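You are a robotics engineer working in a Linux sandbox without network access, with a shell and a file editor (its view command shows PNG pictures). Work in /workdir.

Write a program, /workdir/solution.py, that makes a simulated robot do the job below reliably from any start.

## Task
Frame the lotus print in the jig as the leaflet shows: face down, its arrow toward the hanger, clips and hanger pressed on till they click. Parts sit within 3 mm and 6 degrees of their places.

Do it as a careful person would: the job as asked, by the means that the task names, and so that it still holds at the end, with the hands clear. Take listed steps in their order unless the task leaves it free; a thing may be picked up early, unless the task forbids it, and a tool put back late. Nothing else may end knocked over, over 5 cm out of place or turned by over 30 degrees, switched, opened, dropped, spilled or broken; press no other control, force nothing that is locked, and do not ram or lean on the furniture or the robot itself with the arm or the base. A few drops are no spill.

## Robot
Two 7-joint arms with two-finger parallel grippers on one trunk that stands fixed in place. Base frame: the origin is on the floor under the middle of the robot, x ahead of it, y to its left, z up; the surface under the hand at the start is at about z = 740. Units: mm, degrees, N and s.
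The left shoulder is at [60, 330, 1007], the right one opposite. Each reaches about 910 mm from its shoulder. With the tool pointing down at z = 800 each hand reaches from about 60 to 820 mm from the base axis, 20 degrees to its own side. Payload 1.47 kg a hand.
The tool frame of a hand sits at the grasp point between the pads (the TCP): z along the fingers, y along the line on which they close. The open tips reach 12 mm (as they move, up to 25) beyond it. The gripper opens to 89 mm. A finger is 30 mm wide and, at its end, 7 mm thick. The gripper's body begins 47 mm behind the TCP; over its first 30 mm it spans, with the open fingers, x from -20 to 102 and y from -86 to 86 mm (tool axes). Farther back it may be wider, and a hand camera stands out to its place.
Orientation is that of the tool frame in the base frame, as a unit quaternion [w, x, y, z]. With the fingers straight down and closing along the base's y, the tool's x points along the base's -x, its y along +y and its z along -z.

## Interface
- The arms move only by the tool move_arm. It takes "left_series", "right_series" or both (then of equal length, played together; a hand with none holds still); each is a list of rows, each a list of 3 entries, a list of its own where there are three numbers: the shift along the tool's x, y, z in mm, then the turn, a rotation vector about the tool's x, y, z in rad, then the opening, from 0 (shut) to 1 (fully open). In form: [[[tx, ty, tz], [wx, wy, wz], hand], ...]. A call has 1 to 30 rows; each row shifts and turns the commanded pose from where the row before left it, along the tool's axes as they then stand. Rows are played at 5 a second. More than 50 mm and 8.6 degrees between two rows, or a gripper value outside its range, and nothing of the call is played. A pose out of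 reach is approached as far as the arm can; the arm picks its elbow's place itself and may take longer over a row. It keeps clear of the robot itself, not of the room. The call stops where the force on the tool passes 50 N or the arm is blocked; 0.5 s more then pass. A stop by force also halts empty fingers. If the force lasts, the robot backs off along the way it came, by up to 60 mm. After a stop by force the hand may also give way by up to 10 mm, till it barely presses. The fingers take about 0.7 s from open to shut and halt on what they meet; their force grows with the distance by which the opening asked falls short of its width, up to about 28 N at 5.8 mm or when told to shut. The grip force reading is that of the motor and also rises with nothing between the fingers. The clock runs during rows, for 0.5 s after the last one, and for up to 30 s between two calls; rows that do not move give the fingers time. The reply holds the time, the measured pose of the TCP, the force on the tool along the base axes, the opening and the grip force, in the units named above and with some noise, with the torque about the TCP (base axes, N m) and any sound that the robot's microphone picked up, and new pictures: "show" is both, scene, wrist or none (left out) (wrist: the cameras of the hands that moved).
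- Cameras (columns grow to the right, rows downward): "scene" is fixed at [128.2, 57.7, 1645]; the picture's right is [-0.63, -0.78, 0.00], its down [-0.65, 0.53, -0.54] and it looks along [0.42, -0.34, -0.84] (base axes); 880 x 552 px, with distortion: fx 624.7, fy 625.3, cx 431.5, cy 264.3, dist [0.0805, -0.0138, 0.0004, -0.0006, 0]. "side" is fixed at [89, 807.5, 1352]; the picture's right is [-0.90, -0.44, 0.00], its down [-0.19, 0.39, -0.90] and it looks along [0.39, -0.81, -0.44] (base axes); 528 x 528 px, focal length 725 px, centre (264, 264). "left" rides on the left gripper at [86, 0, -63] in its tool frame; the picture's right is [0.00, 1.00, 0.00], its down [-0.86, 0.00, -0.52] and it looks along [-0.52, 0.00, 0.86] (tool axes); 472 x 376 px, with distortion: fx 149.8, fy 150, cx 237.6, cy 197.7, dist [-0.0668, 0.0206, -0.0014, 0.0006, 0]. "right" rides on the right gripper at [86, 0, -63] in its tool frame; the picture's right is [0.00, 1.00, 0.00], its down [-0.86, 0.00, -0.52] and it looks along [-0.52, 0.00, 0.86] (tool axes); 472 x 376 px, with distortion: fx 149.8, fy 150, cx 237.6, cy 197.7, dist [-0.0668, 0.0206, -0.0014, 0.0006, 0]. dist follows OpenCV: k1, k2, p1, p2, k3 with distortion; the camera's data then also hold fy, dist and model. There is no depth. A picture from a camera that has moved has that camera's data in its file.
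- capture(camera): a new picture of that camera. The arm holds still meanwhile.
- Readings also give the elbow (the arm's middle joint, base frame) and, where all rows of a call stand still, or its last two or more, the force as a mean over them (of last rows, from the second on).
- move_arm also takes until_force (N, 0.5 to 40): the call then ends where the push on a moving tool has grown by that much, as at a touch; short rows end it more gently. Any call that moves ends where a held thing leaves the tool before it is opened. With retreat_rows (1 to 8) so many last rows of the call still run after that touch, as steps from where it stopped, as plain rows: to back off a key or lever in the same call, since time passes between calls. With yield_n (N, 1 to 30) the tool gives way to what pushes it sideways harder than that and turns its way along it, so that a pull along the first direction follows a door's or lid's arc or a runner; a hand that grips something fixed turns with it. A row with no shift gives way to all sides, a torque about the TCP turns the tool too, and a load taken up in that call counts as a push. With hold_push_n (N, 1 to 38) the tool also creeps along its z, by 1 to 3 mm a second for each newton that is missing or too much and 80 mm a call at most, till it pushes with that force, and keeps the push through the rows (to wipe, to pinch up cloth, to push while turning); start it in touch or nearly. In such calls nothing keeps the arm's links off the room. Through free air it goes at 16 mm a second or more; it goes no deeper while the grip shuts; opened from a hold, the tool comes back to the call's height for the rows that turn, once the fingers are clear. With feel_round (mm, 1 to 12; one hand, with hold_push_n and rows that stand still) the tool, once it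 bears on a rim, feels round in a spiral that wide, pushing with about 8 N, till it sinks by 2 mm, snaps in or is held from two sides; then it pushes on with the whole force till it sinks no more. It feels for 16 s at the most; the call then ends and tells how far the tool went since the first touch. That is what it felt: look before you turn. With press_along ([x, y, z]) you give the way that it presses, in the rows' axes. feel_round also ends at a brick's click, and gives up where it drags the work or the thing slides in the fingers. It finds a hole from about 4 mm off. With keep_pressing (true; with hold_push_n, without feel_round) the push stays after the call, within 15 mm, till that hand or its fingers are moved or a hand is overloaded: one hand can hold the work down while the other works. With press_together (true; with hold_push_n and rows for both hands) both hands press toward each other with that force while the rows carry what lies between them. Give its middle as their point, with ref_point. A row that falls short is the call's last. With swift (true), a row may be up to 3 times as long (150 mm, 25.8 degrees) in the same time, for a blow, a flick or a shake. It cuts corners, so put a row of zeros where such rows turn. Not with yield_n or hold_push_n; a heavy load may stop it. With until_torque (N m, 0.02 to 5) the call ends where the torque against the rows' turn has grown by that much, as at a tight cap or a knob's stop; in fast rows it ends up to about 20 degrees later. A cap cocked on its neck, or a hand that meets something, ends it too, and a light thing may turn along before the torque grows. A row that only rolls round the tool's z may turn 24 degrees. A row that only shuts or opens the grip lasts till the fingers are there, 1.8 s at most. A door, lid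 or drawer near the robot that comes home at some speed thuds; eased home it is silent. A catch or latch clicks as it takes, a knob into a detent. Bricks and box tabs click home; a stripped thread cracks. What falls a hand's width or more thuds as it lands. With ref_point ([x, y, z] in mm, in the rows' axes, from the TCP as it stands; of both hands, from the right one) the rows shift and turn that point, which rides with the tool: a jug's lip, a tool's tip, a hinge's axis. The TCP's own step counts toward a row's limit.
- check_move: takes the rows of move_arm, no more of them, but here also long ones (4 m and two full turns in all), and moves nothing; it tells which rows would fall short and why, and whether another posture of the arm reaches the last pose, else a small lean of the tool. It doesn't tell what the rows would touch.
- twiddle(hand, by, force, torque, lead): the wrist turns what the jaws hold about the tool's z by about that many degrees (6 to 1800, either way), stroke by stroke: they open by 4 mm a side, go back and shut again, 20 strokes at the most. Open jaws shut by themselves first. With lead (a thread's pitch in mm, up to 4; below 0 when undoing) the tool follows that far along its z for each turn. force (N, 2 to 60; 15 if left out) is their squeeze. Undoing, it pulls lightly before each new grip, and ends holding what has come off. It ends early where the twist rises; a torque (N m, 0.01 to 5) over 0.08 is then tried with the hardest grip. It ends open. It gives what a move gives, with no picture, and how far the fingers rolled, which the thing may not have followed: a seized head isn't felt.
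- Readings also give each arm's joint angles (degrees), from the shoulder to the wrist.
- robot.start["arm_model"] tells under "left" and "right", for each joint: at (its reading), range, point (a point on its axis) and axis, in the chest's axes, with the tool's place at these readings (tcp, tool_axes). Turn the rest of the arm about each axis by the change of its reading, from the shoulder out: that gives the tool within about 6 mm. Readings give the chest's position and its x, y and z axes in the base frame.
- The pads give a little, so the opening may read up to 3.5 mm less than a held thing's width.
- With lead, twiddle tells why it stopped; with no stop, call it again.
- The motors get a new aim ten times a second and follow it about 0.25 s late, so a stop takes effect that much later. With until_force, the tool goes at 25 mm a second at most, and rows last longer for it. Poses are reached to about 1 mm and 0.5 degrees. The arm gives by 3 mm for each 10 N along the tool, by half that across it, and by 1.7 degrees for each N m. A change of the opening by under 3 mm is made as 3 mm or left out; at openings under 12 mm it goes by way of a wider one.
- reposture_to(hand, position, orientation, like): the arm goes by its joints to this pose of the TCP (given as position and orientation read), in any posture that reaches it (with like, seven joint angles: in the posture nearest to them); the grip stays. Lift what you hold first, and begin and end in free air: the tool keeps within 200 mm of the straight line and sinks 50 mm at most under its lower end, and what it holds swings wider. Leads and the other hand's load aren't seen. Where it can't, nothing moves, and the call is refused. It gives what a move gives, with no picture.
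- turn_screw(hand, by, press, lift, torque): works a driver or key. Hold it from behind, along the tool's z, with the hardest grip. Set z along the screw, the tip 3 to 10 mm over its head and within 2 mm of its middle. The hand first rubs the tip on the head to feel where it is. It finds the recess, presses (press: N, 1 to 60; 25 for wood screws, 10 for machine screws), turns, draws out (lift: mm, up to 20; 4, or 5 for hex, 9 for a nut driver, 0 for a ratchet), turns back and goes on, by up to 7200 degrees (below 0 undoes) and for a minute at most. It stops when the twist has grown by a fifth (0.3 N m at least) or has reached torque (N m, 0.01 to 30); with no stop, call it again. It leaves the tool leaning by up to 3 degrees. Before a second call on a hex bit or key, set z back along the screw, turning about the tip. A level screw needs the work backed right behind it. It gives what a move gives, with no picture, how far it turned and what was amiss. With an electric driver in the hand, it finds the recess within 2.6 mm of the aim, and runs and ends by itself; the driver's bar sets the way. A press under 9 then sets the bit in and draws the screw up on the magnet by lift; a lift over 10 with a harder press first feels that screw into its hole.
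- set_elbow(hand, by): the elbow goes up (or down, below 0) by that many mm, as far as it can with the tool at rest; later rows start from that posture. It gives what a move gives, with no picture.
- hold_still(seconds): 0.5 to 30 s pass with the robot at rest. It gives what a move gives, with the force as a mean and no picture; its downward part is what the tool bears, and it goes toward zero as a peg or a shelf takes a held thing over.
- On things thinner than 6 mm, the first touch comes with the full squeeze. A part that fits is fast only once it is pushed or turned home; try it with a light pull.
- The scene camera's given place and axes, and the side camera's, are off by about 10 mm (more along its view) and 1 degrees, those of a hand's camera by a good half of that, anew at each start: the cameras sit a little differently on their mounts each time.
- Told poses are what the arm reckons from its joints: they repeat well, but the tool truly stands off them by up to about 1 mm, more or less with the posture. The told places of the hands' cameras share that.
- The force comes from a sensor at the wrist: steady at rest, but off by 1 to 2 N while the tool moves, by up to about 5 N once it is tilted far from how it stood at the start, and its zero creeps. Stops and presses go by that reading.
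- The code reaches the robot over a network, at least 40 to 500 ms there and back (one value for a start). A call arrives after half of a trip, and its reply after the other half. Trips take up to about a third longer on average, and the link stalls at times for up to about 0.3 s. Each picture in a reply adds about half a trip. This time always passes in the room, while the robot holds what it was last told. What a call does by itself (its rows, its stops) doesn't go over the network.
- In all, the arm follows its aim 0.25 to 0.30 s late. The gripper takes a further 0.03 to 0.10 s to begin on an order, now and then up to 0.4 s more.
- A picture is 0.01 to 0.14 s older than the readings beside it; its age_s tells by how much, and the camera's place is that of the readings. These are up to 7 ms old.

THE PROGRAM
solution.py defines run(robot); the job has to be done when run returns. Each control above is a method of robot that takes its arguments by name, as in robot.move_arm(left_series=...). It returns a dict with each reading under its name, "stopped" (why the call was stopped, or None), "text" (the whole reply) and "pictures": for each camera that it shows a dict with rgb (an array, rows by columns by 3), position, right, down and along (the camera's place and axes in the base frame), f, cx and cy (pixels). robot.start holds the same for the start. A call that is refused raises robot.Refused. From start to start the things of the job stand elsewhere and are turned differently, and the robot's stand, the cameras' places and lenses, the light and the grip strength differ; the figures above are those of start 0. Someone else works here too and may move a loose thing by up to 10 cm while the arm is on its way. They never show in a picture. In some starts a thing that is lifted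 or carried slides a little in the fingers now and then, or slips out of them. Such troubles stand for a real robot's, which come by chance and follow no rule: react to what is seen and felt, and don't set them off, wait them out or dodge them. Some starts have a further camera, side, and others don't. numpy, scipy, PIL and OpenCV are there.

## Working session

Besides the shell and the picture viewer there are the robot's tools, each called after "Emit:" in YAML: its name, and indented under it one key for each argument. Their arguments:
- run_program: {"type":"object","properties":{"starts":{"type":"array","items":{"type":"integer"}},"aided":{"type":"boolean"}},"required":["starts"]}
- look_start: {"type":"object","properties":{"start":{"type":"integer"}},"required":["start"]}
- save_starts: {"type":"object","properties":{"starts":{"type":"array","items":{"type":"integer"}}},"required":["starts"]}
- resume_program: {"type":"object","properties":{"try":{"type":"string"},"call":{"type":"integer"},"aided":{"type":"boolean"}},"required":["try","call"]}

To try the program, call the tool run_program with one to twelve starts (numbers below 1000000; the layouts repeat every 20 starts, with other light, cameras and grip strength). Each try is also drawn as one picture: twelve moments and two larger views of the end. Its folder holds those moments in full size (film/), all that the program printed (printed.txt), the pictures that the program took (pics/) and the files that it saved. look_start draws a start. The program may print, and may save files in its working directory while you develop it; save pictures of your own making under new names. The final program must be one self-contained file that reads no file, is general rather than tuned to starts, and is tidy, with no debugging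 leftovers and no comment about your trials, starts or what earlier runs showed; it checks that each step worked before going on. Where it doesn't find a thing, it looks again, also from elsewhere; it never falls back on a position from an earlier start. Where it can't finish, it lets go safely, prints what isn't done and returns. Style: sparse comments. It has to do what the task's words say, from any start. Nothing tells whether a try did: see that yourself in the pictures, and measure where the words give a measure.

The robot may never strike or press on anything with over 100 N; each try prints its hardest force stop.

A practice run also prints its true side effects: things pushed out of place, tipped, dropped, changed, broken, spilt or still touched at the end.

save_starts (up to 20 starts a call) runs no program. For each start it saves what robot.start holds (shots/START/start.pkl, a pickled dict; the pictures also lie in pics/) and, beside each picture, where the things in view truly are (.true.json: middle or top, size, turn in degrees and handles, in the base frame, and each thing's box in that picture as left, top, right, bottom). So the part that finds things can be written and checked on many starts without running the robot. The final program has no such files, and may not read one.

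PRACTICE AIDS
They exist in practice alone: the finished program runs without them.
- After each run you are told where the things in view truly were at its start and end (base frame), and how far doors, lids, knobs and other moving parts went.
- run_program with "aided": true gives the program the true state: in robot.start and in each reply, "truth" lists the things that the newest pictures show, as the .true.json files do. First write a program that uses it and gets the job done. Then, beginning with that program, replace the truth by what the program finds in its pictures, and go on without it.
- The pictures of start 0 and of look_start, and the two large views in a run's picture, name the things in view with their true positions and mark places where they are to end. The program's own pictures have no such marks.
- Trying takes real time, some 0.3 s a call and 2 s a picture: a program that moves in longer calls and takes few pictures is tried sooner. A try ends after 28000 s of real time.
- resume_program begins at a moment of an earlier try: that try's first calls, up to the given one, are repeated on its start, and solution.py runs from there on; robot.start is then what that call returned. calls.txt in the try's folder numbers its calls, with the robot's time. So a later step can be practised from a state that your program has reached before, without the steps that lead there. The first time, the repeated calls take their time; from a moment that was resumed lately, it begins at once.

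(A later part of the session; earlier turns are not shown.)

```bash
cd /workdir && ls && ls runs/008_start0 | head -30 && cat runs/008_start0/log.txt | tail -40 && wc -l src/*.py dev/*.py
```

```text
build.py
dev
pics
runs
shots
solution.py
src
start0
v
calls.txt
film
film.png
log.txt
moves.txt
pics
printed.txt
solution.py
views
[c11 p10] bar 117.9 (593.8 123.6 745.8 y-1.5 t0.3) [0.85 0.29 0.96 0.51]
[c11 p10] bar 92.5 (591.8 57.2 745.6 y-1.4 t1.0) [0.99 0.57 0.79 0.58]
[c11 p10] bar 92.5 (588.4 -75.0 745.7 y-1.6 t0.5) [0.95 0.63 0.73 0.64]
[c11 p10] bar 117.9 (513.1 -10.6 746.5 y-1.0 t0.2) [0.91 0.45]
[c19 p18] rack [-0.16 -0.46 -0.06] 0.82 2725.0
[c19 p18] part key (510.5 -454.9 754.9 y-179.2 t0.0) [1.15 1.29 1.4  1.09]
[c19 p18] part key (478.6 -372.5 749.9 y144.8 t90.0) [1.56 1.27 1.5  1.58]
[c19 p18] part key (592.0 -459.8 756.5 y18.1 t0.0) [1.52 1.01]
[c19 p18] part key (516.8 -515.0 754.6 y87.3 t0.0) [1.31 1.32 1.29 1.32]
[c19 p18] part hanger (541.6 -691.2 748.1 y143.3 t0.0) [1.23 0.93 0.97 0.87]
[c19 p18] part clip (440.7 -563.9 754.4 y-111.0 t0.0) [1.45 1.43 1.11 1.38]
[c19 p18] part clip (389.7 -436.1 747.3 y-85.1 t0.0) [0.95 1.72 1.33 1.59]
[c19 p18] part clip (426.4 -523.0 754.5 y121.0 t0.0) [0.9  1.41 1.14 1.37]
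[c19 p18] part clip (552.9 -577.7 755.3 y11.0 t0.0) [ 1.18  1.93 -0.57  0.64]
[c19 p18] part clip (557.6 -647.7 750.9 y-0.1 t90.0) [0.32 1.13]
[c19 p18] part clip (553.1 -602.7 758.5 y-161.8 t0.0) [0.5  0.12]
[c19 p18] found [('long bar', '(513.1 -10.6 746.5 y-1.0 t0.2)'), ('long bar', '(593.8 123.6 745.8 y-1.5 t0.3)'), ('plain short bar', '(588.4 -75.0 745.7 y-1.6 t0.5)'), ('pinned short bar', '(591.8 57.2 745.6 y-1.4 t1.0)'), ('key', '(478.6 -372.5 749.9 y144.8 t90.0)'), ('key', '(516.8 -515.0 754.6 y87.3 t0.0)'), ('key', '(510.5 -454.9 754.9 y-179.2 t0.0)'), ('key', '(592.0 -459.8 756.5 y18.1 t0.0)'), ('hanger', '(541.6 -691.2 748.1 y143.3 t0.0)'), ('clip', '(440.7 -563.9 754.4 y-111.0 t0.0)'), ('clip', '(389.7 -436.1 747.3 y-85.1 t0.0)'), ('clip', '(426.4 -523.0 754.5 y121.0 t0.0)'), ('clip', '(552.9 -577.7 755.3 y11.0 t0.0)')]
[c19 p18] pinch key 17.21 18 8 False -3.0 [  0. -12.   0.] [-13.    -0.    27.72]
[c20 p19] bar again [-0.02  0.1  -0.27] [0.57 0.02 0.01] 0.94
[c22 p19] take long bar 28.0 28.0 [-0.56  0.3   0.19] [0.1 0.1 0.1]
[c23 p20] in hand long bar [ 0.01  0.02  0.28  0.07 -0.14  0.16] [0.75] [220.]
[c23 p20] jig [-0.55 -0.26 -0.05] 0.87 210.0
[c25 p20] bar down [-0.06  0.19 -0.18] [ 0.6 -0.2  0.2]
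[c28 p21] bar again [-0.75 -0.23  1.7 ] [2.12 0.03 0.73] 0.69
[c30 p21] take long bar 28.0 28.0 [ 0.53 -0.15 -0.76] [ 0.2  0.1 -0.3]
[c31 p21] Traceback (most recent call last):
  File "solution.py", line 1388, in run
    job.free_keys(); log('found',[(t.kind,P(t.T)) for t in job.loose])
    ~~~~~~~~~~~~~^^
  File "solution.py", line 1341, in free_keys
    self.rake_out(keys)
    ~~~~~~~~~~~~~^^^^^^
  File "solution.py", line 1311, in rake_out
    view = arm.travel(blade(-95, lane, 30), self.relief(), look=True)
  File "solution.py", line 598, in travel
    result = self.play(up + up[-1:] + across + (across[-1:] + down if down else []), settle, swift=True, **options)
  File "solution.py", line 545, in play
    raise Trouble(f"the {self.held.kind} slipped out of the fingers")
<run_path>.Trouble: the long bar slipped out of the fingers

   209 src/p1_shapes.py
   215 src/p2_vision.py
   209 src/p3_arm.py
   272 src/p4_find.py
   114 src/p5_grasp.py
   200 src/p6_job.py
   123 src/p7_steps.py
    34 dev/ba.py
    67 dev/base.py
    18 dev/c1.py
    39 dev/c2.py
    29 dev/c3.py
    40 dev/collect.py
    38 dev/dbg.py
    26 dev/e1.py
    98 dev/geo.py
    44 dev/lib.py
    27 dev/m_bar.py
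    21 dev/m_bar2.py
    28 dev/m_f.py
    18 dev/m_h.py
    27 dev/m_jig.py
    43 dev/m_rack.py
    25 dev/m_small.py
    16 dev/models.py
    21 dev/mont.py
    12 dev/r1.py
     4 dev/t1.py
    14 dev/t10.py
    14 dev/t11.py
     7 dev/t12.py
     7 dev/t2.py
     5 dev/t3.py
    13 dev/t4.py
    10 dev/t5.py
    10 dev/t6.py
    13 dev/t7.py
    11 dev/t8.py
    19 dev/t9.py
  2140 total
```

```bash
cd /workdir && cat src/p1_shapes.py src/p2_vision.py
```

```text
"""Frames a print in a jig with the right arm and its hand camera."""
import collections
import functools
import itertools

import cv2
import numpy as np
from scipy.ndimage import gaussian_filter1d
from scipy.spatial.transform import Rotation

X, Y, Z = np.eye(3)
DOWN = np.diag([-1.0, 1.0, -1.0, 1.0])
SHOULDER = np.array([60.0, -330.0, 1007.0])
TABLE = 740.0
WIDE = 88.8


class Trouble(Exception):
    pass


# Poses are 4 x 4 matrices; angles are in degrees.

def unit(v):
    return np.asarray(v, float) / np.linalg.norm(v)


def shift(x=0.0, y=0.0, z=0.0):
    T = np.eye(4)
    T[:3, 3] = x, y, z
    return T


def turn(rotvec):
    T = np.eye(4)
    T[:3, :3] = cv2.Rodrigues(np.radians(np.asarray(rotvec, float)))[0]
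    return T


def rotvec_of(T):
    return np.degrees(Rotation.from_matrix(T[:3, :3]).as_rotvec())


def inv(T):
    U = np.eye(4)
    U[:3, :3] = T[:3, :3].T
    U[:3, 3] = -T[:3, 3] @ T[:3, :3]
    return U


def apply(T, points):
    return np.asarray(points, float) @ T[:3, :3].T + T[:3, 3]


def flat(x, y, z, yaw=0.0):
    return shift(x, y, z) @ turn(Z * yaw)


def nudge(T, x):
    return T @ shift(*x[:3]) @ turn(x[3:6])


def wrap(angle, period=360.0):
    return (angle + period / 2) % period - period / 2


def bearing(v):
    return np.degrees(np.arctan2(v[1], v[0]))


def yaw_of(T):
    return bearing(T[:, 0])


def tilt_of(T):
    return np.degrees(np.arccos(np.clip(T[2, 2], -1, 1)))


def apart(a, b):
    return np.linalg.norm(np.asarray(a)[:2] - np.asarray(b)[:2])


def hand(point, yaw, pitch=0.0, roll=0.0):
    """Tool pointing down. At yaw 180 the camera is on the far side; a positive pitch raises it."""
    return flat(*point, yaw) @ DOWN @ turn(Y * pitch) @ turn(X * roll)


def rect(x0, x1, y0, y1):
    return [(x0, y0), (x1, y0), (x1, y1), (x0, y1)]


def disc(x, y, radius, corners=20):
    a = np.arange(corners) * 2 * np.pi / corners
    return np.c_[x + radius * np.cos(a), y + radius * np.sin(a)]


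def prism(polygon, low, high, along=2):
    ends = np.concatenate([np.c_[polygon, np.full(len(polygon), float(h))] for h in (low, high)])
    return ends[:, ([2, 0, 1], [0, 2, 1], [0, 1, 2])[along]]


def box(x0, x1, y0, y1, z0, z1):
    return prism(rect(x0, x1, y0, y1), z0, z1)


class Body:
    """A union of convex prisms. Its tint, if any, lets the edge search ignore its own shading."""

    def __init__(self, prisms, tint=None):
        self.prisms, self.tint = prisms, tint
        self.corners = np.concatenate(prisms)
        edges, sides, normals, offsets, self.starts = [], [], [], [], []
        first = 0
        for V in prisms:
            n = len(V) // 2
            i = np.arange(n)
            j = (i + 1) % n
            cap = np.cross(V[1] - V[0], V[2] - V[1])
            N = np.r_[np.cross(V[j] - V[i], V[i + n] - V[i]), [cap, cap]]
            on = np.r_[V[:n], V[[0, n]]]
            N *= (np.sign(((on - V.mean(0)) * N).sum(1)) / np.linalg.norm(N, axis=1))[:, None]
            self.starts.append(len(normals))
            edges += list(first + np.r_[np.c_[i, j], np.c_[i + n, j + n], np.c_[j, j + n]])
            sides += list(len(normals) + np.r_[np.c_[i, i * 0 + n], np.c_[i, i * 0 + n + 1], np.c_[i, j]])
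            normals += list(N)
            offsets += list((N * on).sum(1))
            first += 2 * n
        self.edges, self.sides, self.normals, self.offsets = map(np.array, (edges, sides, normals, offsets))

    def depth(self, T, rays):
        """Distance along each ray from the origin to the body at pose T; inf where it misses."""
        slope = rays @ T[:3, :3] @ self.normals.T
        with np.errstate(divide="ignore", invalid="ignore"):
            t = (self.offsets - self.normals @ inv(T)[:3, 3]) / slope
        enter = np.maximum.reduceat(np.where(slope < 0, t, -np.inf), self.starts, 1)
        leave = np.minimum.reduceat(np.where(slope >= 0, t, np.inf), self.starts, 1)
        return np.where((enter < leave) & (leave > 0), enter, np.inf).min(1)

    def distance(self, T, points):
        """Lower bound of each point's distance from the body at pose T; negative inside."""
        heights = apply(inv(T), points) @ self.normals.T - self.offsets
        return np.maximum.reduceat(heights, self.starts, -1).min(-1)


def tip_reach(width):
    return np.sqrt(55 ** 2 - (width / 2 - 9) ** 2) - 29.9


def both_sides(prisms):
    return [V * (1, side, 1) for V in prisms for side in (1, -1)]


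def pads(width):
    y, z = width / 2 + 0.2, tip_reach(width) - 2.4
    face = [(-15, z - 42), (15.8, z - 42), (15.8, z - 2.4), (14.4, z), (-13.6, z), (-15, z - 2.4)]
    return Body(both_sides([prism(face, y, y + 6.7, 1), box(-6.8, 7.6, y + 5, y + 13.7, z - 42, z - 10.4)]))


def knuckles(width):
    y, z = width / 2, tip_reach(width)
    links = [(y, z - 41), (y + 18, z - 39), (y + 36, z - 58), (y + 36, z - 70), (48, -95), (10, -80)]
    return Body(both_sides([prism(links, -18, 18, 0)]) + [box(-21, 21, -46, 46, -80, -46)])


# The jig's origin is on its floor, a bar's under the middle of its outer face, with y inward.
JIG_FLOOR, BAR_HEIGHT, BAR_WIDTH, LONG, SHORT = 12.0, 16.0, 28.0, 117.9, 92.5
JIG_BASE = Body([box(-136.9, 136.9, -111.5, 111.5, -JIG_FLOOR, 0)])
JIG_BLOCKS = Body(both_sides([V * (end, 1, 1) for end in (1, -1) for V in (
    prism([(93.5, 0), (108.5, 0), (108.5, 8), (96, 8), (93.5, 5.5)], 78.9, 133.9, 0),
    prism([(118.9, 0), (133.9, 0), (133.9, 8), (121.4, 8), (118.9, 5.5)], 53.5, 93.51, 1))]))


def bar_body(half):
    w, along, inward = BAR_WIDTH, unit([-1, 1]), unit([-1, -1])
    pocket = np.array([half - 14, 14])
    a, d = pocket - 4.1 * along, pocket + 4.1 * along
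    b, c = pocket - 6.8 * along + 9.5 * inward, pocket + 6.8 * along + 9.5 * inward
    top = [[(half, 0), a, b, (b[0], 0)], [(b[0], 0), b, c, (c[0], w), (0, w), (0, 0)], [c, d, (half - w, w)]]
    lip = prism([(-half, 0), (half, 0), (half - 34, 34), (34 - half, 34)], 0, 4)
    return Body([lip] + [prism(p, 4, BAR_HEIGHT) * (end, 1, 1) for p in top for end in (1, -1)], (150, 100, 65))


BARS = {LONG: bar_body(LONG), SHORT: bar_body(SHORT)}
PIN = Body([prism(disc(0, 0, 2, 12), 0, 5)])
PINS = {"long bar": (-45, 45), "pinned short bar": (0,)}
PIN_INSET, BOARD_HEIGHT = 18.0, 6.0

# The rack's origin is on its plate, a sheet's in the middle of the edge that it stands on.
PLATE_HEIGHT, SHEET_X, SHEET_HALF, SHEET_HEIGHT = 8.0, 60.3, 88.9, 127.0
SLOTS = {"mount": 90.0, "backing": 30.0, "pane": -30.0, "print": -90.0}
THICK = {"mount": 2.0, "backing": 4.0, "pane": 3.0, "print": 2.0}
PLATE = Body([box(-159, 159, -124, 124, -PLATE_HEIGHT, 0)])
RAILS = Body([box(SHEET_X - 70, SHEET_X + 70, y + side * (THICK[name] / 2 + 1), y + side * (THICK[name] / 2 + 9), 0, 21)
              for name, y in SLOTS.items() for side in (1, -1)])
SHEETS = {name: Body([box(-SHEET_HALF, SHEET_HALF, -t / 2, t / 2, 0, SHEET_HEIGHT)]) for name, t in THICK.items()}
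SHEETS["mount"] = Body([box(x0, x1, -1, 1, z0, z1) for x0, x1, z0, z1 in (
    (-88.9, 88.9, 0, 18), (-88.9, 88.9, 109, 127), (-88.9, -70.9, 0, 127), (70.9, 88.9, 0, 127))])

# A small part's origin is in its middle or that of its hub; x runs along the key, tab or ring.
RING = [prism([disc(20, 0, r, 8)[k] for r, k in ((9.6, i - 1), (9.6, i), (5, i), (5, i - 1))], -7, -5) for i in range(8)]
PARTS = {
    "key": Body([prism([(0, -3.4), (9 * end, -6), (9 * end, 6), (0, 3.4)], -6, 6) for end in (1, -1)], (160, 50, 50)),
    "clip": Body([prism(disc(0, 0, 7, 16), -7, 7), box(0, 23.7, -4.3, 4.3, -7, -4.5)]),
    "hanger": Body([prism(disc(0, 0, 7, 16), -7, 7), box(0, 14, -5, 5, -7, -5)] + RING, (150, 110, 30)),
}
HALF_HEIGHT = {"key": 6.0, "clip": 7.0, "hanger": 7.0}


COUNTS = {"key": 4, "hanger": 1, "clip": 4}
MOUNT = shift(86.1, 0, -63.6) @ turn(Y * -31.13) @ turn(Z * 90)


class View:
    """A picture of the hand camera. `lens` holds its told and its true mount, and its colour gain."""

    def __init__(self, picture, reading, width, lens):
        self.told = shift(*picture["position"])
        u, _, vt = np.linalg.svd(np.array([picture["right"], picture["down"], picture["along"]], float).T)
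        self.told[:3, :3] = u @ vt
        self.reading, self.width, self.lens, self.rgb = reading, width, lens, picture["rgb"]
        self.K = np.array([[picture["f"], 0, picture["cx"]], [0, picture.get("fy", picture["f"]), picture["cy"]], [0, 0, 1]])
        self.dist = np.array(picture.get("dist", np.zeros(5)), float)
        self.pads, self.knuckles = pads(width), knuckles(width)

    @property
    def tool(self):
        return self.told @ inv(self.lens["told"])

    @property
    def camera(self):
        return self.tool @ self.lens["mount"]

    @property
    def image(self):
        return self.rgb.astype(np.float32) * self.lens["gain"]

    def seen(self, T):
        return inv(self.camera) @ T

    def gripper(self):
        T = inv(self.lens["mount"])
        return [(self.pads, T), (self.knuckles, T)]

    def pixels(self, local):
        z = np.maximum(local[..., 2], 1e-3)
        x, y = np.clip(local[..., 0] / z, -3, 3), np.clip(local[..., 1] / z, -3, 3)
        r2 = x * x + y * y
        k1, k2, p1, p2, k3 = self.dist
        g = 1 + r2 * (k1 + r2 * (k2 + r2 * k3))
        u = x * g + 2 * p1 * x * y + p2 * (r2 + 2 * x * x)
        v = y * g + 2 * p2 * x * y + p1 * (r2 + 2 * y * y)
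        return np.stack([u * self.K[0, 0] + self.K[0, 2], v * self.K[1, 1] + self.K[1, 2]], -1)

    def project(self, points):
        return self.pixels(apply(inv(self.camera), points))

    def rays(self, uv):
        ideal = cv2.undistortPointsIter(np.asarray(uv, float).reshape(-1, 1, 2), self.K, self.dist, None, None, (1, 12, 0))
        rays = np.c_[ideal[:, 0], np.ones(len(ideal))]
        return rays / np.linalg.norm(rays, axis=1, keepdims=True)

    def inside(self, uv, margin=4):
        h, w = self.rgb.shape[:2]
        return (uv[..., 0] > margin) & (uv[..., 0] < w - 1 - margin) & (uv[..., 1] > margin) & (uv[..., 1] < h - 1 - margin)

    def shows(self, point, scene):
        local = apply(inv(self.camera), point)
        solids = self.gripper() + [(body, self.seen(T)) for body, T in scene]
        return local[2] > 10 and self.inside(self.pixels(local), 10) and all(
            body.depth(T, unit(local)[None])[0] > np.linalg.norm(local) - 6 for body, T in solids)

    def blind(self, margin=4):
        """The pixels that the gripper may cover."""
        mask = np.zeros(self.rgb.shape[:2], np.uint8)
        for body, T in self.gripper():
            for V in body.prisms:
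                cv2.fillConvexPoly(mask, cv2.convexHull(self.pixels(apply(T, V)).round().astype(np.int32)), 1)
        return cv2.dilate(mask, np.ones((2 * margin + 1,) * 2)) > 0

    def sample(self, layer, points, scene=()):
        """Values of a picture layer at a grid of base points; nan where these are out of sight."""
        local = apply(inv(self.camera), points)
        uv = self.pixels(local).astype(np.float32)
        layer = np.where(self.blind().reshape(layer.shape[:2] + (1,) * (layer.ndim - 2)), np.nan, layer)
        values = cv2.remap(layer.astype(np.float32), uv[..., 0], uv[..., 1], cv2.INTER_LINEAR)
        shown = self.inside(uv, 1) & (local[..., 2] > 10)
        reach = np.linalg.norm(local, axis=-1)
        for body, T in scene:
            if shown.any():
                shown[shown] = body.depth(self.seen(T), local[shown] / reach[shown, None]) > reach[shown]
        values[~shown] = np.nan
        return values

    def outline(self, body, T, others, spacing, creases=False):
        """Visible silhouette points of a body at camera-frame pose T, with pixels and outward normals."""
        facing = (body.normals @ inv(T)[:3, 3] > body.offsets)[body.sides]
        edges = body.edges[facing.any(1) if creases else facing[:, 0] != facing[:, 1]]
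        corners = apply(T, body.corners)
        edges = edges[(corners[edges, 2] > 5).all(1)]
        a, b = corners[edges[:, 0]], corners[edges[:, 1]]
        lengths = np.linalg.norm(b - a, axis=1) * self.K[0, 0] / np.linalg.norm(a + b, axis=1) * 2
        ends = np.r_[0, np.cumsum(lengths)]
        at = np.arange(spacing / 2, ends[-1], spacing)
        k = np.searchsorted(ends, at) - 1
        points = a[k] + (b - a)[k] * ((at - ends[k]) / lengths[k])[:, None]
        uv = self.pixels(points)
        tangent = self.pixels(points + (b - a)[k] * 1e-3) - uv
        keep = self.inside(uv) & (np.linalg.norm(tangent, axis=1) > 1e-9)
        points, uv, tangent = points[keep], uv[keep], tangent[keep]
        if not len(points):
            return points, uv, tangent
        normals = tangent[:, ::-1] * (1, -1) / np.linalg.norm(tangent, axis=1, keepdims=True)
        reach = np.linalg.norm(points, axis=1)
        if creases:
            keep = body.depth(T, points / reach[:, None]) > reach - 0.7
        else:
            ahead, behind = (np.isfinite(body.depth(T, self.rays(uv + s * normals))) for s in (0.5, -0.5))
            normals[ahead] *= -1
            keep = ahead != behind
        points, uv, normals, reach = points[keep], uv[keep], normals[keep], reach[keep]
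        keep = np.ones(len(points), bool)
        for s in (2, -2) if len(points) else ():
            rays = self.rays(uv + s * normals)
            for other, U in others:
                keep &= other.depth(U, rays) > reach - 1.5
        return apply(inv(T), points[keep]), uv[keep], normals[keep]


def find_edges(image, uv, normals, radius, tint=None):
    """Offset along each normal to the strongest nearby edge, and that edge's strength."""
    steps = np.arange(-radius - 2, radius + 2.01, 0.25)
    profile = 0
    for side in (-0.8, 0, 0.8):
        at = (uv + side * normals[:, ::-1] * (-1, 1))[:, None] + normals[:, None] * steps[:, None]
        profile += cv2.remap(image, *at.astype(np.float32).transpose(2, 0, 1), cv2.INTER_CUBIC, borderMode=cv2.BORDER_REPLICATE) / 3
    if tint is not None:
        profile = 2 * (profile - 0.9 * (profile @ unit(tint))[..., None] * unit(tint))
    slope = 4 * np.linalg.norm(gaussian_filter1d(profile, 2.0, axis=1, order=1), axis=2)
    peaks = np.where((slope >= np.roll(slope, 1, 1)) & (slope > np.roll(slope, -1, 1)) & (abs(steps) <= radius), slope, 0)
    i, k = np.arange(len(uv)), (peaks * np.exp(-0.5 * (steps / radius) ** 2)).argmax(1).clip(1, len(steps) - 2)
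    before, at, after = slope[i, k - 1], slope[i, k], slope[i, k + 1]
    return steps[k] + 0.125 * (before - after) / np.minimum(before - 2 * at + after, -1e-6), peaks[i, k]


def fit(views, model, sigma, scene=(), radii=(3, 2, 1.5, 1.2), spacing=2.5, start=None, passive=0):
    """Moves parameters x, from zero, till the bodies model(x, view) (camera frame) lie on the pictures' edges.

    Returns x and, for each body, the share of its outline that lies on an edge and the number of points tried.
    A model that holds the gripper itself ends with passive bodies, which only hide others.
    """
    sigma = np.asarray(sigma, float)
    x = np.zeros(len(sigma)) if start is None else np.array(start, float)
    images = [view.image for view in views]
    for radius in radii:
        matches, tried = [], 0
        for view, image in zip(views, images):
            bodies = model(x, view)
            fixed = [(body, view.seen(T)) for body, T in scene] + ([] if passive else view.gripper())
            counts = np.zeros(len(bodies))
            for i, (body, T) in enumerate(bodies[:len(bodies) - passive]):
                points, uv, normals = view.outline(body, T, bodies[:i] + bodies[i + 1:] + fixed, spacing)
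                counts[i] = len(points)
                if len(points):
                    offset, strength = find_edges(image, uv, normals, radius, body.tint)
                    ok = strength > 3
                    matches.append((view, i, points[ok], (uv + offset[:, None] * normals)[ok], normals[ok]))
            tried = tried + counts
        if not matches:
            return x, np.zeros(len(tried)), tried

        def misfit(x):
            placed = {id(view): model(x, view) for view in views}
            return np.concatenate([((view.pixels(apply(placed[id(view)][i][1], points)) - uv) * normals).sum(1)
                                   for view, i, points, uv, normals in matches])

        r = misfit(x)
        J = np.array([(misfit(x + d) - r) / 0.01 for d in np.eye(len(x)) * 0.01]).T
        step = np.zeros(len(x))
        for scale in (radius, radius / 2) + (max(0.3, radius / 5),) * 6:
            weight = 1 / (1 + ((r + J @ step) / scale) ** 2) / 0.5 ** 2
            step = -np.linalg.solve(J.T * weight @ J + np.diag(sigma ** -2), J.T * weight @ r + x / sigma ** 2)
        x = x + step
    owner = np.concatenate([np.full(len(m[2]), m[1]) for m in matches])
    return x, np.bincount(owner, abs(r + J @ step) < 0.7, len(tried)) / np.maximum(tried, 1), tried


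def fit_pose(views, bodies, T, sigma, scene=(), **options):
    """Refines the common base pose T of some bodies; sigma is the prior spread in their own axes."""
    x, share, tried = fit(views, lambda x, view: [(body, view.seen(nudge(T, x))) for body in bodies], sigma, scene, **options)
    return nudge(T, x), share @ tried / max(tried.sum(), 1), tried.sum()


def chroma(image):
    """Log ratios red to green and green to blue, and the log brightness."""
    r, g, b = np.log(cv2.GaussianBlur(image, (0, 0), 0.6) + 6).transpose(2, 0, 1)
    return r - g, g - b, (r + g + b) / 3


def grid(frame, x_range, y_range, step):
    x, y = np.meshgrid(np.arange(*x_range, step), np.arange(*y_range, step), indexing="ij")
    return apply(frame, np.stack([x, y, 0 * x], -1))


def pooled(layers, unseen=0.0):
    layers = np.array(layers)
    count = np.isfinite(layers).sum(0)
    return np.where(count > 0, np.nansum(layers, 0) / np.maximum(count, 1), unseen).astype(np.float32)


def match_outline(layer, points, polygon, yaws, rim=8.0):
    """Best flat pose, for each yaw, of a polygon on a top-view layer (1 on the thing, 0 off it), best first."""
    step = np.linalg.norm(points[1, 0] - points[0, 0])
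    reach = int((np.linalg.norm(polygon, axis=1).max() + rim) / step) + 2
    found = []
    for yaw in yaws:
        corners = apply(turn(Z * yaw), np.c_[polygon, np.zeros(len(polygon))])[:, 1::-1] / step + reach
        shape = cv2.fillConvexPoly(np.zeros((2 * reach + 1,) * 2, np.float32), (corners * 16).astype(np.int32), 1, shift=4)
        around = cv2.dilate(shape, cv2.getStructuringElement(cv2.MORPH_ELLIPSE, (2 * int(rim / step) + 1,) * 2)) - shape
        score = cv2.filter2D(layer, -1, shape / shape.sum() - 0.5 * around / around.sum(), borderType=cv2.BORDER_CONSTANT)
        at = np.unravel_index(score.argmax(), score.shape)
        found.append((float(score[at]), flat(*points[at], yaw)))
    return sorted(found, key=lambda item: -item[0])
```

```bash
cd /workdir && cat src/p3_arm.py src/p5_grasp.py
```

```text
def wire_points(prisms, spacing):
    body = Body(prisms)
    a, b = body.corners[body.edges.T]
    return np.concatenate([np.linspace(p, q, int(np.linalg.norm(q - p) / spacing) + 2) for p, q in zip(a, b)])


WIRES = {kind: wire_points(body.prisms, 3) for kind, body in PARTS.items()}


@functools.lru_cache(64)
def finger_points(width):
    y, z = width / 2, tip_reach(width)
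    blade = [(x, y + out, z - up) for out, up in ((0, 0), (3.5, 0), (7, 0), (0, 8), (7, 8), (0, 20), (7, 20)) for x in np.linspace(-15.5, 15.5, 9)]
    rib = [(x, y + 14, z - up) for up in (12, 24) for x in (-7.5, 0, 7.5)]
    return np.concatenate(both_sides([np.array(blade + rib)]))


HOUSING = wire_points([box(-21, 21, -46, 46, -78, -47), box(-38, 38, -48, 48, -150, -76), box(68, 104, -18, 18, -85, -46),
                       box(38, 70, -8, 8, -150, -90), prism(disc(0, 0, 62, 8), -380, -150)], 11)


@functools.lru_cache(64)
def housing_points(width):
    y, z = width / 2, tip_reach(width)
    links = [(y + 14, z - 32), (y + 18, z - 40), (y + 26, z - 47), (y + 34, z - 54), (y + 42, z - 62), (y + 42, z - 75)]
    return np.r_[HOUSING, [(x, side * y, z) for y, z in links for side in (1, -1) for x in (-18, -6, 6, 18)]]


class Relief:
    """Height map of a scene, for checking how far things stay above it."""
    CORNER, SIZE = np.array([100.0, -1100.0]), (900, 1600)

    def __init__(self, scene, table):
        self.maps = {0: np.full(self.SIZE, table, np.float32)}
        prisms = [apply(T, V) for body, T in scene for V in body.prisms]
        for V in sorted(prisms, key=lambda V: V[:, 2].max()):
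            hull = cv2.convexHull((V[:, :2] - self.CORNER)[:, ::-1].round().astype(np.int32))
            cv2.fillConvexPoly(self.maps[0], hull, float(max(V[:, 2].max(), table)))

    def height(self, points, margin=0):
        if margin not in self.maps:
            self.maps[margin] = cv2.dilate(self.maps[0], cv2.getStructuringElement(cv2.MORPH_ELLIPSE, (2 * margin + 1,) * 2))
        i, j = np.moveaxis((np.asarray(points)[..., :2] - self.CORNER + 0.5).astype(int), -1, 0)
        return self.maps[margin][i.clip(0, self.SIZE[0] - 1), j.clip(0, self.SIZE[1] - 1)]

    def gap(self, poses, points, margin):
        """For each pose, the least height of its points over whatever lies within a margin of them."""
        poses = np.asarray(poses)
        placed = points @ np.swapaxes(poses[..., :3, :3], -1, -2) + poses[..., None, :3, 3]
        return (placed[..., 2] - self.height(placed, margin)).min(-1)

    def hand_gap(self, poses, width, margin=8, load=None):
        points = np.r_[finger_points(width), housing_points(width)]
        return self.gap(poses, points if load is None else np.r_[points, load], margin)


def heading(T):
    return bearing(T[:3, 3] - SHOULDER)


def yaw_and_lean(T):
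    """Splits a tool pose into a yaw and a tilt (a rotation vector in tool axes)."""
    axis = np.cross(-Z, T[:3, 2])
    lean = axis / max(np.linalg.norm(axis), 1e-9) * (180 - tilt_of(T))
    upright = turn(-lean) @ T
    return bearing(-upright[:, 0]), lean @ upright[:3, :3]


def wrist_turn(T):
    """About what the last joint reads at this pose; it ends near 175 either way."""
    return wrap(180 + heading(T) - yaw_and_lean(T)[0])


def strain(T):
    """0 for a pose that is easy for the arm, 1 at the end of its reach or of its wrist's range."""
    wrist = apply(T, -330 * Z) - SHOULDER
    return max(0, (abs(wrist_turn(T)) - 130) / 32, (np.linalg.norm(wrist) - 660) / 65, (330 - np.hypot(*wrist[:2])) / 100)


def reading_pose(reply, side):
    w, x, y, z = reply[side + "_orientation"]
    T = shift(*reply[side + "_position"])
    T[:3, :3] = Rotation.from_quat([x, y, z, w]).as_matrix()
    return T


def rows_for(start, poses, opening):
    steps = [inv(a) @ b for a, b in zip([start] + poses[:-1], poses)]
    return [[D[:3, 3].tolist(), np.radians(rotvec_of(D)).tolist(), opening] for D in steps]


def line(start, end, step=45.0, degrees=8.0):
    D = inv(start) @ end
    n = int(max(np.linalg.norm(D[:3, 3]) / step, np.linalg.norm(rotvec_of(D)) / degrees)) + 1
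    return [start @ shift(*D[:3, 3] * k / n) @ turn(rotvec_of(D) * k / n) for k in range(1, n + 1)]


class Arm:
    """The right arm. Every move is reckoned from the measured pose."""

    def __init__(self, robot):
        self.robot, self.asked, self.held = robot, WIDE, None
        self.lens = {"told": MOUNT.copy(), "mount": MOUNT, "gain": np.ones(3, np.float32)}
        self.read(robot.start)

    def read(self, reply):
        self.reply, self.pose = reply, reading_pose(reply, "right")
        self.width, self.force = reply["right_grip_width"], np.array(reply["right_ft_force"])
        return reply

    def play(self, poses, settle=0, look=False, **options):
        """Plays poses as rows. Gives a view if asked to look, else whether a force stopped the call."""
        poses = list(poses) or [self.pose]
        rows = rows_for(self.pose, poses + poses[-1:] * settle, float(np.clip(self.asked / WIDE, 0, 1)))
        for i in range(0, len(rows), 30):
            show = {"show": "wrist"} if look and i + 30 >= len(rows) else {}
            self.read(self.robot.move_arm(right_series=rows[i:i + 30], **show, **options))
            if self.reply["stopped"]:
                break
        if self.held and self.width < self.held.grip - max(4.5, self.held.grip / 3) and self.asked == 0:
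            raise Trouble(f"the {self.held.kind} slipped out of the fingers")
        if look:
            shown = self.reply.get("pictures") or {}
            return View(shown["right"], self.pose, self.width, self.lens) if "right" in shown else self.look()
        return bool(self.reply["stopped"])

    def load(self):
        return apply(self.held.in_hand, wire_points(self.held.body.prisms, 12)) if self.held else None

    def look(self):
        return View(self.robot.capture(camera="right")["pictures"]["right"], self.pose, self.width, self.lens)

    def move(self, T, step=45.0, settle=1, **options):
        return self.play(line(self.pose, T, step), settle, **options)

    def rise(self, height, step=45.0, **options):
        return self.move(shift(z=height) @ self.pose, step, **options)

    def jaws(self, width, **options):
        self.asked = width
        return self.play([], 1, **options)

    def touch(self, T, force=2.0, step=1.5):
        """Goes slowly toward T till the push has grown by the force; tells whether it did."""
        step = max(step, np.linalg.norm((T - self.pose)[:3, 3]) / 28)
        return self.play(line(self.pose, T, step), 1, until_force=force)

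    def route(self, T, height, pace):
        """Poses up to a height, across and down to T, turning the wrist the way that it can go."""
        (yaw0, lean0), (yaw1, lean1) = yaw_and_lean(self.pose), yaw_and_lean(T)
        yaw0, yaw1 = (180 + heading(U) - wrist_turn(U) for U in (self.pose, T))
        a, b = self.pose[:3, 3].copy(), T[:3, 3].copy()
        a[2], b[2] = max(a[2], height), max(b[2], height)
        n = int(max(np.linalg.norm(b - a) / 80, np.hypot(yaw1 - yaw0, np.linalg.norm(lean1 - lean0)) / 18) / pace) + 1
        across = [hand(a + (b - a) * s, yaw0 + (yaw1 - yaw0) * s) @ turn(lean0 + (lean1 - lean0) * s) for s in np.linspace(0, 1, n + 1)]
        up = line(self.pose, across[0], 45 * pace) if a[2] > self.pose[2, 3] else []
        return up, across[1:], (line(across[-1], T, 45 * pace) if b[2] > T[2, 3] else [])

    def travel(self, T, relief, width=None, settle=2, **options):
        """Goes to T at the lowest height that keeps the hand and its load clear."""
        widths = {self.width, self.width if width is None else width}
        load = self.load()
        for height in np.arange(min(self.pose[2, 3], T[2, 3]), 1200, 12):
            up, across, down = self.route(T, height, 0.6 if self.held else 1.0)
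            dense = [U for a, b in zip(([self.pose] + up)[-1:] + across, across) for U in line(a, b, 12)]
            if all(relief.hand_gap(dense, w, 8, load).min() > 7 for w in widths):
                break
        else:
            raise Trouble("there is no free way for the hand")
        if width is not None and up and abs(width - self.asked) > 3:
            self.play(up)
            up = []
        self.asked = self.asked if width is None else width
        result = self.play(up + up[-1:] + across + (across[-1:] + down if down else []), settle, swift=True, **options)
        if np.linalg.norm((self.pose - T)[:3, 3]) > 8:
            raise Trouble("the arm did not get where it should")
        return result

    def take(self, thing, grip):
        """Comes down on a thing from close above and shuts the fingers on it."""
        if self.touch(grip.tool, 4, 3) and np.linalg.norm((self.pose - grip.tool)[:3, 3]) > 2:
            raise Trouble(f"something is in the way of the {thing.kind}")
        off = (inv(self.pose) @ grip.tool)[:3, 3]
        self.jaws(0)
        log('take', thing.kind, grip.width, self.width, off, self.force)  #dbg
        if not grip.width - 4.2 < self.width < grip.width + 2:
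            self.jaws(grip.opening)
            raise Trouble(f"the fingers missed the {thing.kind}")
        self.held, thing.grip, thing.in_hand = thing, grip.width, shift(off[0], 0, off[2]) @ grip.in_hand

    def release(self, play=6.0, **options):
        thing, self.held = self.held, None
        thing.T = self.pose @ thing.in_hand
        return self.jaws(thing.grip + play, **options)

    def park_left(self):
        """Takes the left hand out of the way, above everything on the table."""
        start = reading_pose(self.reply, "left")
        up = shift(z=max(1050 - start[2, 3], 0)) @ start
        aside = shift(400 - up[0, 3], 480 - up[1, 3]) @ up
        self.read(self.robot.move_arm(left_series=rows_for(start, line(start, up) + line(up, aside), 1.0)[:30]))


def viewpoint(target, yaw, height, back=0.0, pitch=0.0):
    """Tool pose that has the camera a height over the target, and back from it on the camera's side."""
    T = hand((0, 0, 0), yaw, pitch)
    return shift(*(np.asarray(target) + apply(turn(Z * yaw), (-back, 0, height)) - (T @ MOUNT)[:3, 3])) @ T




Grip = collections.namedtuple("Grip", "tool in_hand width opening direct")


class Thing:
    def __init__(self, kind, body, T):
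        self.kind, self.body, self.T = kind, body, T
        self.grip = self.in_hand = None

    @property
    def middle(self):
        return apply(self.T, self.body.corners.mean(0))


def bar_grip(offset, side, pitch, depth):
    """Tool pose in a bar's axes that has the pads' lowest corner at an offset along it and a depth under its top."""
    T = hand((0, 0, 0), side, pitch)
    corner = apply(T, (-15 * np.sign(pitch), 0, tip_reach(BAR_WIDTH)))
    return shift(*(np.array([offset, BAR_WIDTH / 2, BAR_HEIGHT - depth]) - corner)) @ T


def plan_bar_grip(bar, seat, relief):
    """The best grip with room for the hand both where the bar lies and at its seat."""
    half = bar.body.corners[:, 0].max()
    options = []
    for side, forward, pitch, depth in itertools.product((0, 180), np.arange(40 - half, half - 39, 12), (0, 10, -10, 20, -20), (9, 6.5)):
        G = bar_grip(forward * (1 if side else -1), side, pitch, depth)
        hard = max(strain(bar.T @ G), strain(shift(z=40) @ bar.T @ G), strain(seat @ G))
        if hard < 1:
            options.append((abs(forward - max(half - 95, 0)) / 30 + abs(pitch) / 8 + 4 * hard + 9 - depth, G))
    for _, G in sorted(options, key=lambda item: item[0]):
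        if min(relief.hand_gap(bar.T @ G, BAR_WIDTH + 11, 2), relief.hand_gap(seat @ G, BAR_WIDTH + 6, 1)) > 0.7:
            return Grip(bar.T @ G, inv(G), BAR_WIDTH, BAR_WIDTH + 11, True)
    return None


def pinches(kind):
    """Ways to pinch a small part, in its axes: the closing line, the width and where the pads can bear."""
    square = np.array(list(itertools.product(np.linspace(-6, 6, 5), repeat=2)))
    if kind == "key":
        flanks = [(x, 0, z) for x in (-9, 9) for z in np.linspace(-6, 6, 5)]
        return [(X, 18, np.insert(square, 0, 0, 1)), (Y, 12, np.array(flanks)), (Z, 12, np.insert(square * (1.4, 0.7), 2, 0, 1))]
    end, hub = PARTS[kind].corners[:, 0].max(), np.outer(np.linspace(-7, 7, 8), Z)
    return [(apply(turn(Z * angle), Y), 14, hub) for angle in range(0, 180, 15)] + [
        (Z, 14, np.c_[np.r_[disc(0, 0, 6.5, 12), disc(0, 0, 3, 6)], np.zeros(18)]),
        (X, end + 7, np.array([((end - 7) / 2, y, -6) for y in (-2, 0, 2)]))]


def pad_faces(width):
    x, z = np.meshgrid(np.linspace(-15.5, 15.5, 17), tip_reach(width) - np.arange(0, 20, 2.0))
    return np.concatenate([np.c_[x.ravel(), np.full(x.size, side * width / 2), z.ravel()] for side in (1, -1)])


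def tipping(kind, in_hand):
    """The tool pitch at which to set a held part down, and its tilt from upright then."""
    pitches = np.arange(-20, 66, 2.5)
    up = in_hand[0, 2] * np.sin(np.radians(pitches)) - in_hand[2, 2] * np.cos(np.radians(pitches))
    tilts = np.degrees(np.arccos(np.clip(abs(up) if kind == "key" else up, -1, 1)))
    best = (tilts + 0.05 * abs(pitches)).argmin()
    return pitches[best], tilts[best]


def is_upright(part):
    return min(tilt_of(part.T), 180 - tilt_of(part.T) if part.kind == "key" else 180) < 8


def pinch_options(part, relief):
    """Yields (cost, tool pose, the part's pose in the hand, width, whether the pads hold it true)."""
    for axis, width, patch in pinches(part.kind):
        across, patch = part.T[:3, :3] @ axis, apply(part.T, patch)
        for y, pitch in itertools.product((across, -across) if abs(across[2]) < 0.36 else (), (0, 12, -12, 24, -24, 36)):
            R = np.eye(4)
            R[:3, 0] = unit(np.cross(y, -Z))
            R[:3, 1:3] = np.c_[y, np.cross(R[:3, 0], y)]
            R = R @ turn(Y * pitch)
            local = apply(inv(R), patch)
            for roll in (0, 9, -9, 18, -18) if part.kind == "key" else (0,):
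                middle = shift(*patch.mean(0))
                rolled = middle @ R @ turn(X * roll) @ inv(middle @ R)
                near = rolled @ middle @ R @ shift(z=-32)
                hard = strain(near)
                if hard >= 1 or relief.gap([near @ shift(x) for x in (-13, 0, 13)], housing_points(width), 0).max() < 0:
                    continue
                for slide, bite in itertools.product((0, 5, -5, 9, -9, 13, -13, 17, -17), (3, 4.5, 6, 8, 10, 12)):
                    x, tip = local[:, 0].mean() - slide, local[:, 2].min() + bite
                    inset = np.minimum(tip - local[:, 2], 15 - abs(local[:, 0] - x))
                    if inset.max() < 2.5 + abs(roll) / 6:
                        continue
                    true = not (width == 12 and np.ptp(local[inset > 0.5][:, ::2], axis=0).max() < 13)
                    T = R @ shift(x, local[:, 1].mean(), tip - tip_reach(width))
                    cost = (abs(pitch) + abs(slide) + 4 * abs(roll)) / 12 + 3 * hard + 9 / inset.max()
                    yield cost + 2 * (width > 20) + 12 * abs(y[2]) + 2 * (not true), rolled @ T, inv(T) @ part.T, width, true


def plan_pinch(part, relief, can_seat=lambda in_hand: False):
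    """The best grip of a small part: one that lets it be seated at once, else one that lets it be set down upright."""
    options = []
    for cost, T, in_hand, width, true in pinch_options(part, relief):
        pitch, tilt = tipping(part.kind, in_hand)
        down, corners = turn(Y * pitch)[2, :3], np.array([(x, 0, tip_reach(width)) for x in (-15, 15)])
        sticks_out = (apply(in_hand, part.body.corners) @ down).max() - (corners @ down).max()
        direct = bool(true and is_upright(part) and sticks_out > 4.5)
        detour = 10 + max(3 - sticks_out, 0) / 2 + (tilt / 10 if tilt < 33 else 12 + 10 * (tilt > 125))
        options += [(cost, T, in_hand, width, True)] * direct + [(cost + detour, T, in_hand, width, False)]
    options.sort(key=lambda item: item[0])
    for slack, play in (1.5, 8), (1.0, 5):
        for cost, T, in_hand, width, direct in options:
            way = [T @ shift(z=-back) for back in (0, 12, 30)]
            if (relief.gap(T, finger_points(width + play), round(slack)) > slack and relief.gap(way, housing_points(width + play), 4).min() > 4
                    and part.body.distance(in_hand, pad_faces(width + 4)).min() > 1.7 and (not direct or can_seat(in_hand))):
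                log('pinch', part.kind, cost, width, play, direct, np.round(yaw_and_lean(T)[0]), yaw_and_lean(T)[1], in_hand[:3, 3])  #dbg
                return Grip(T, in_hand, width, width + play, direct)
    return None
```

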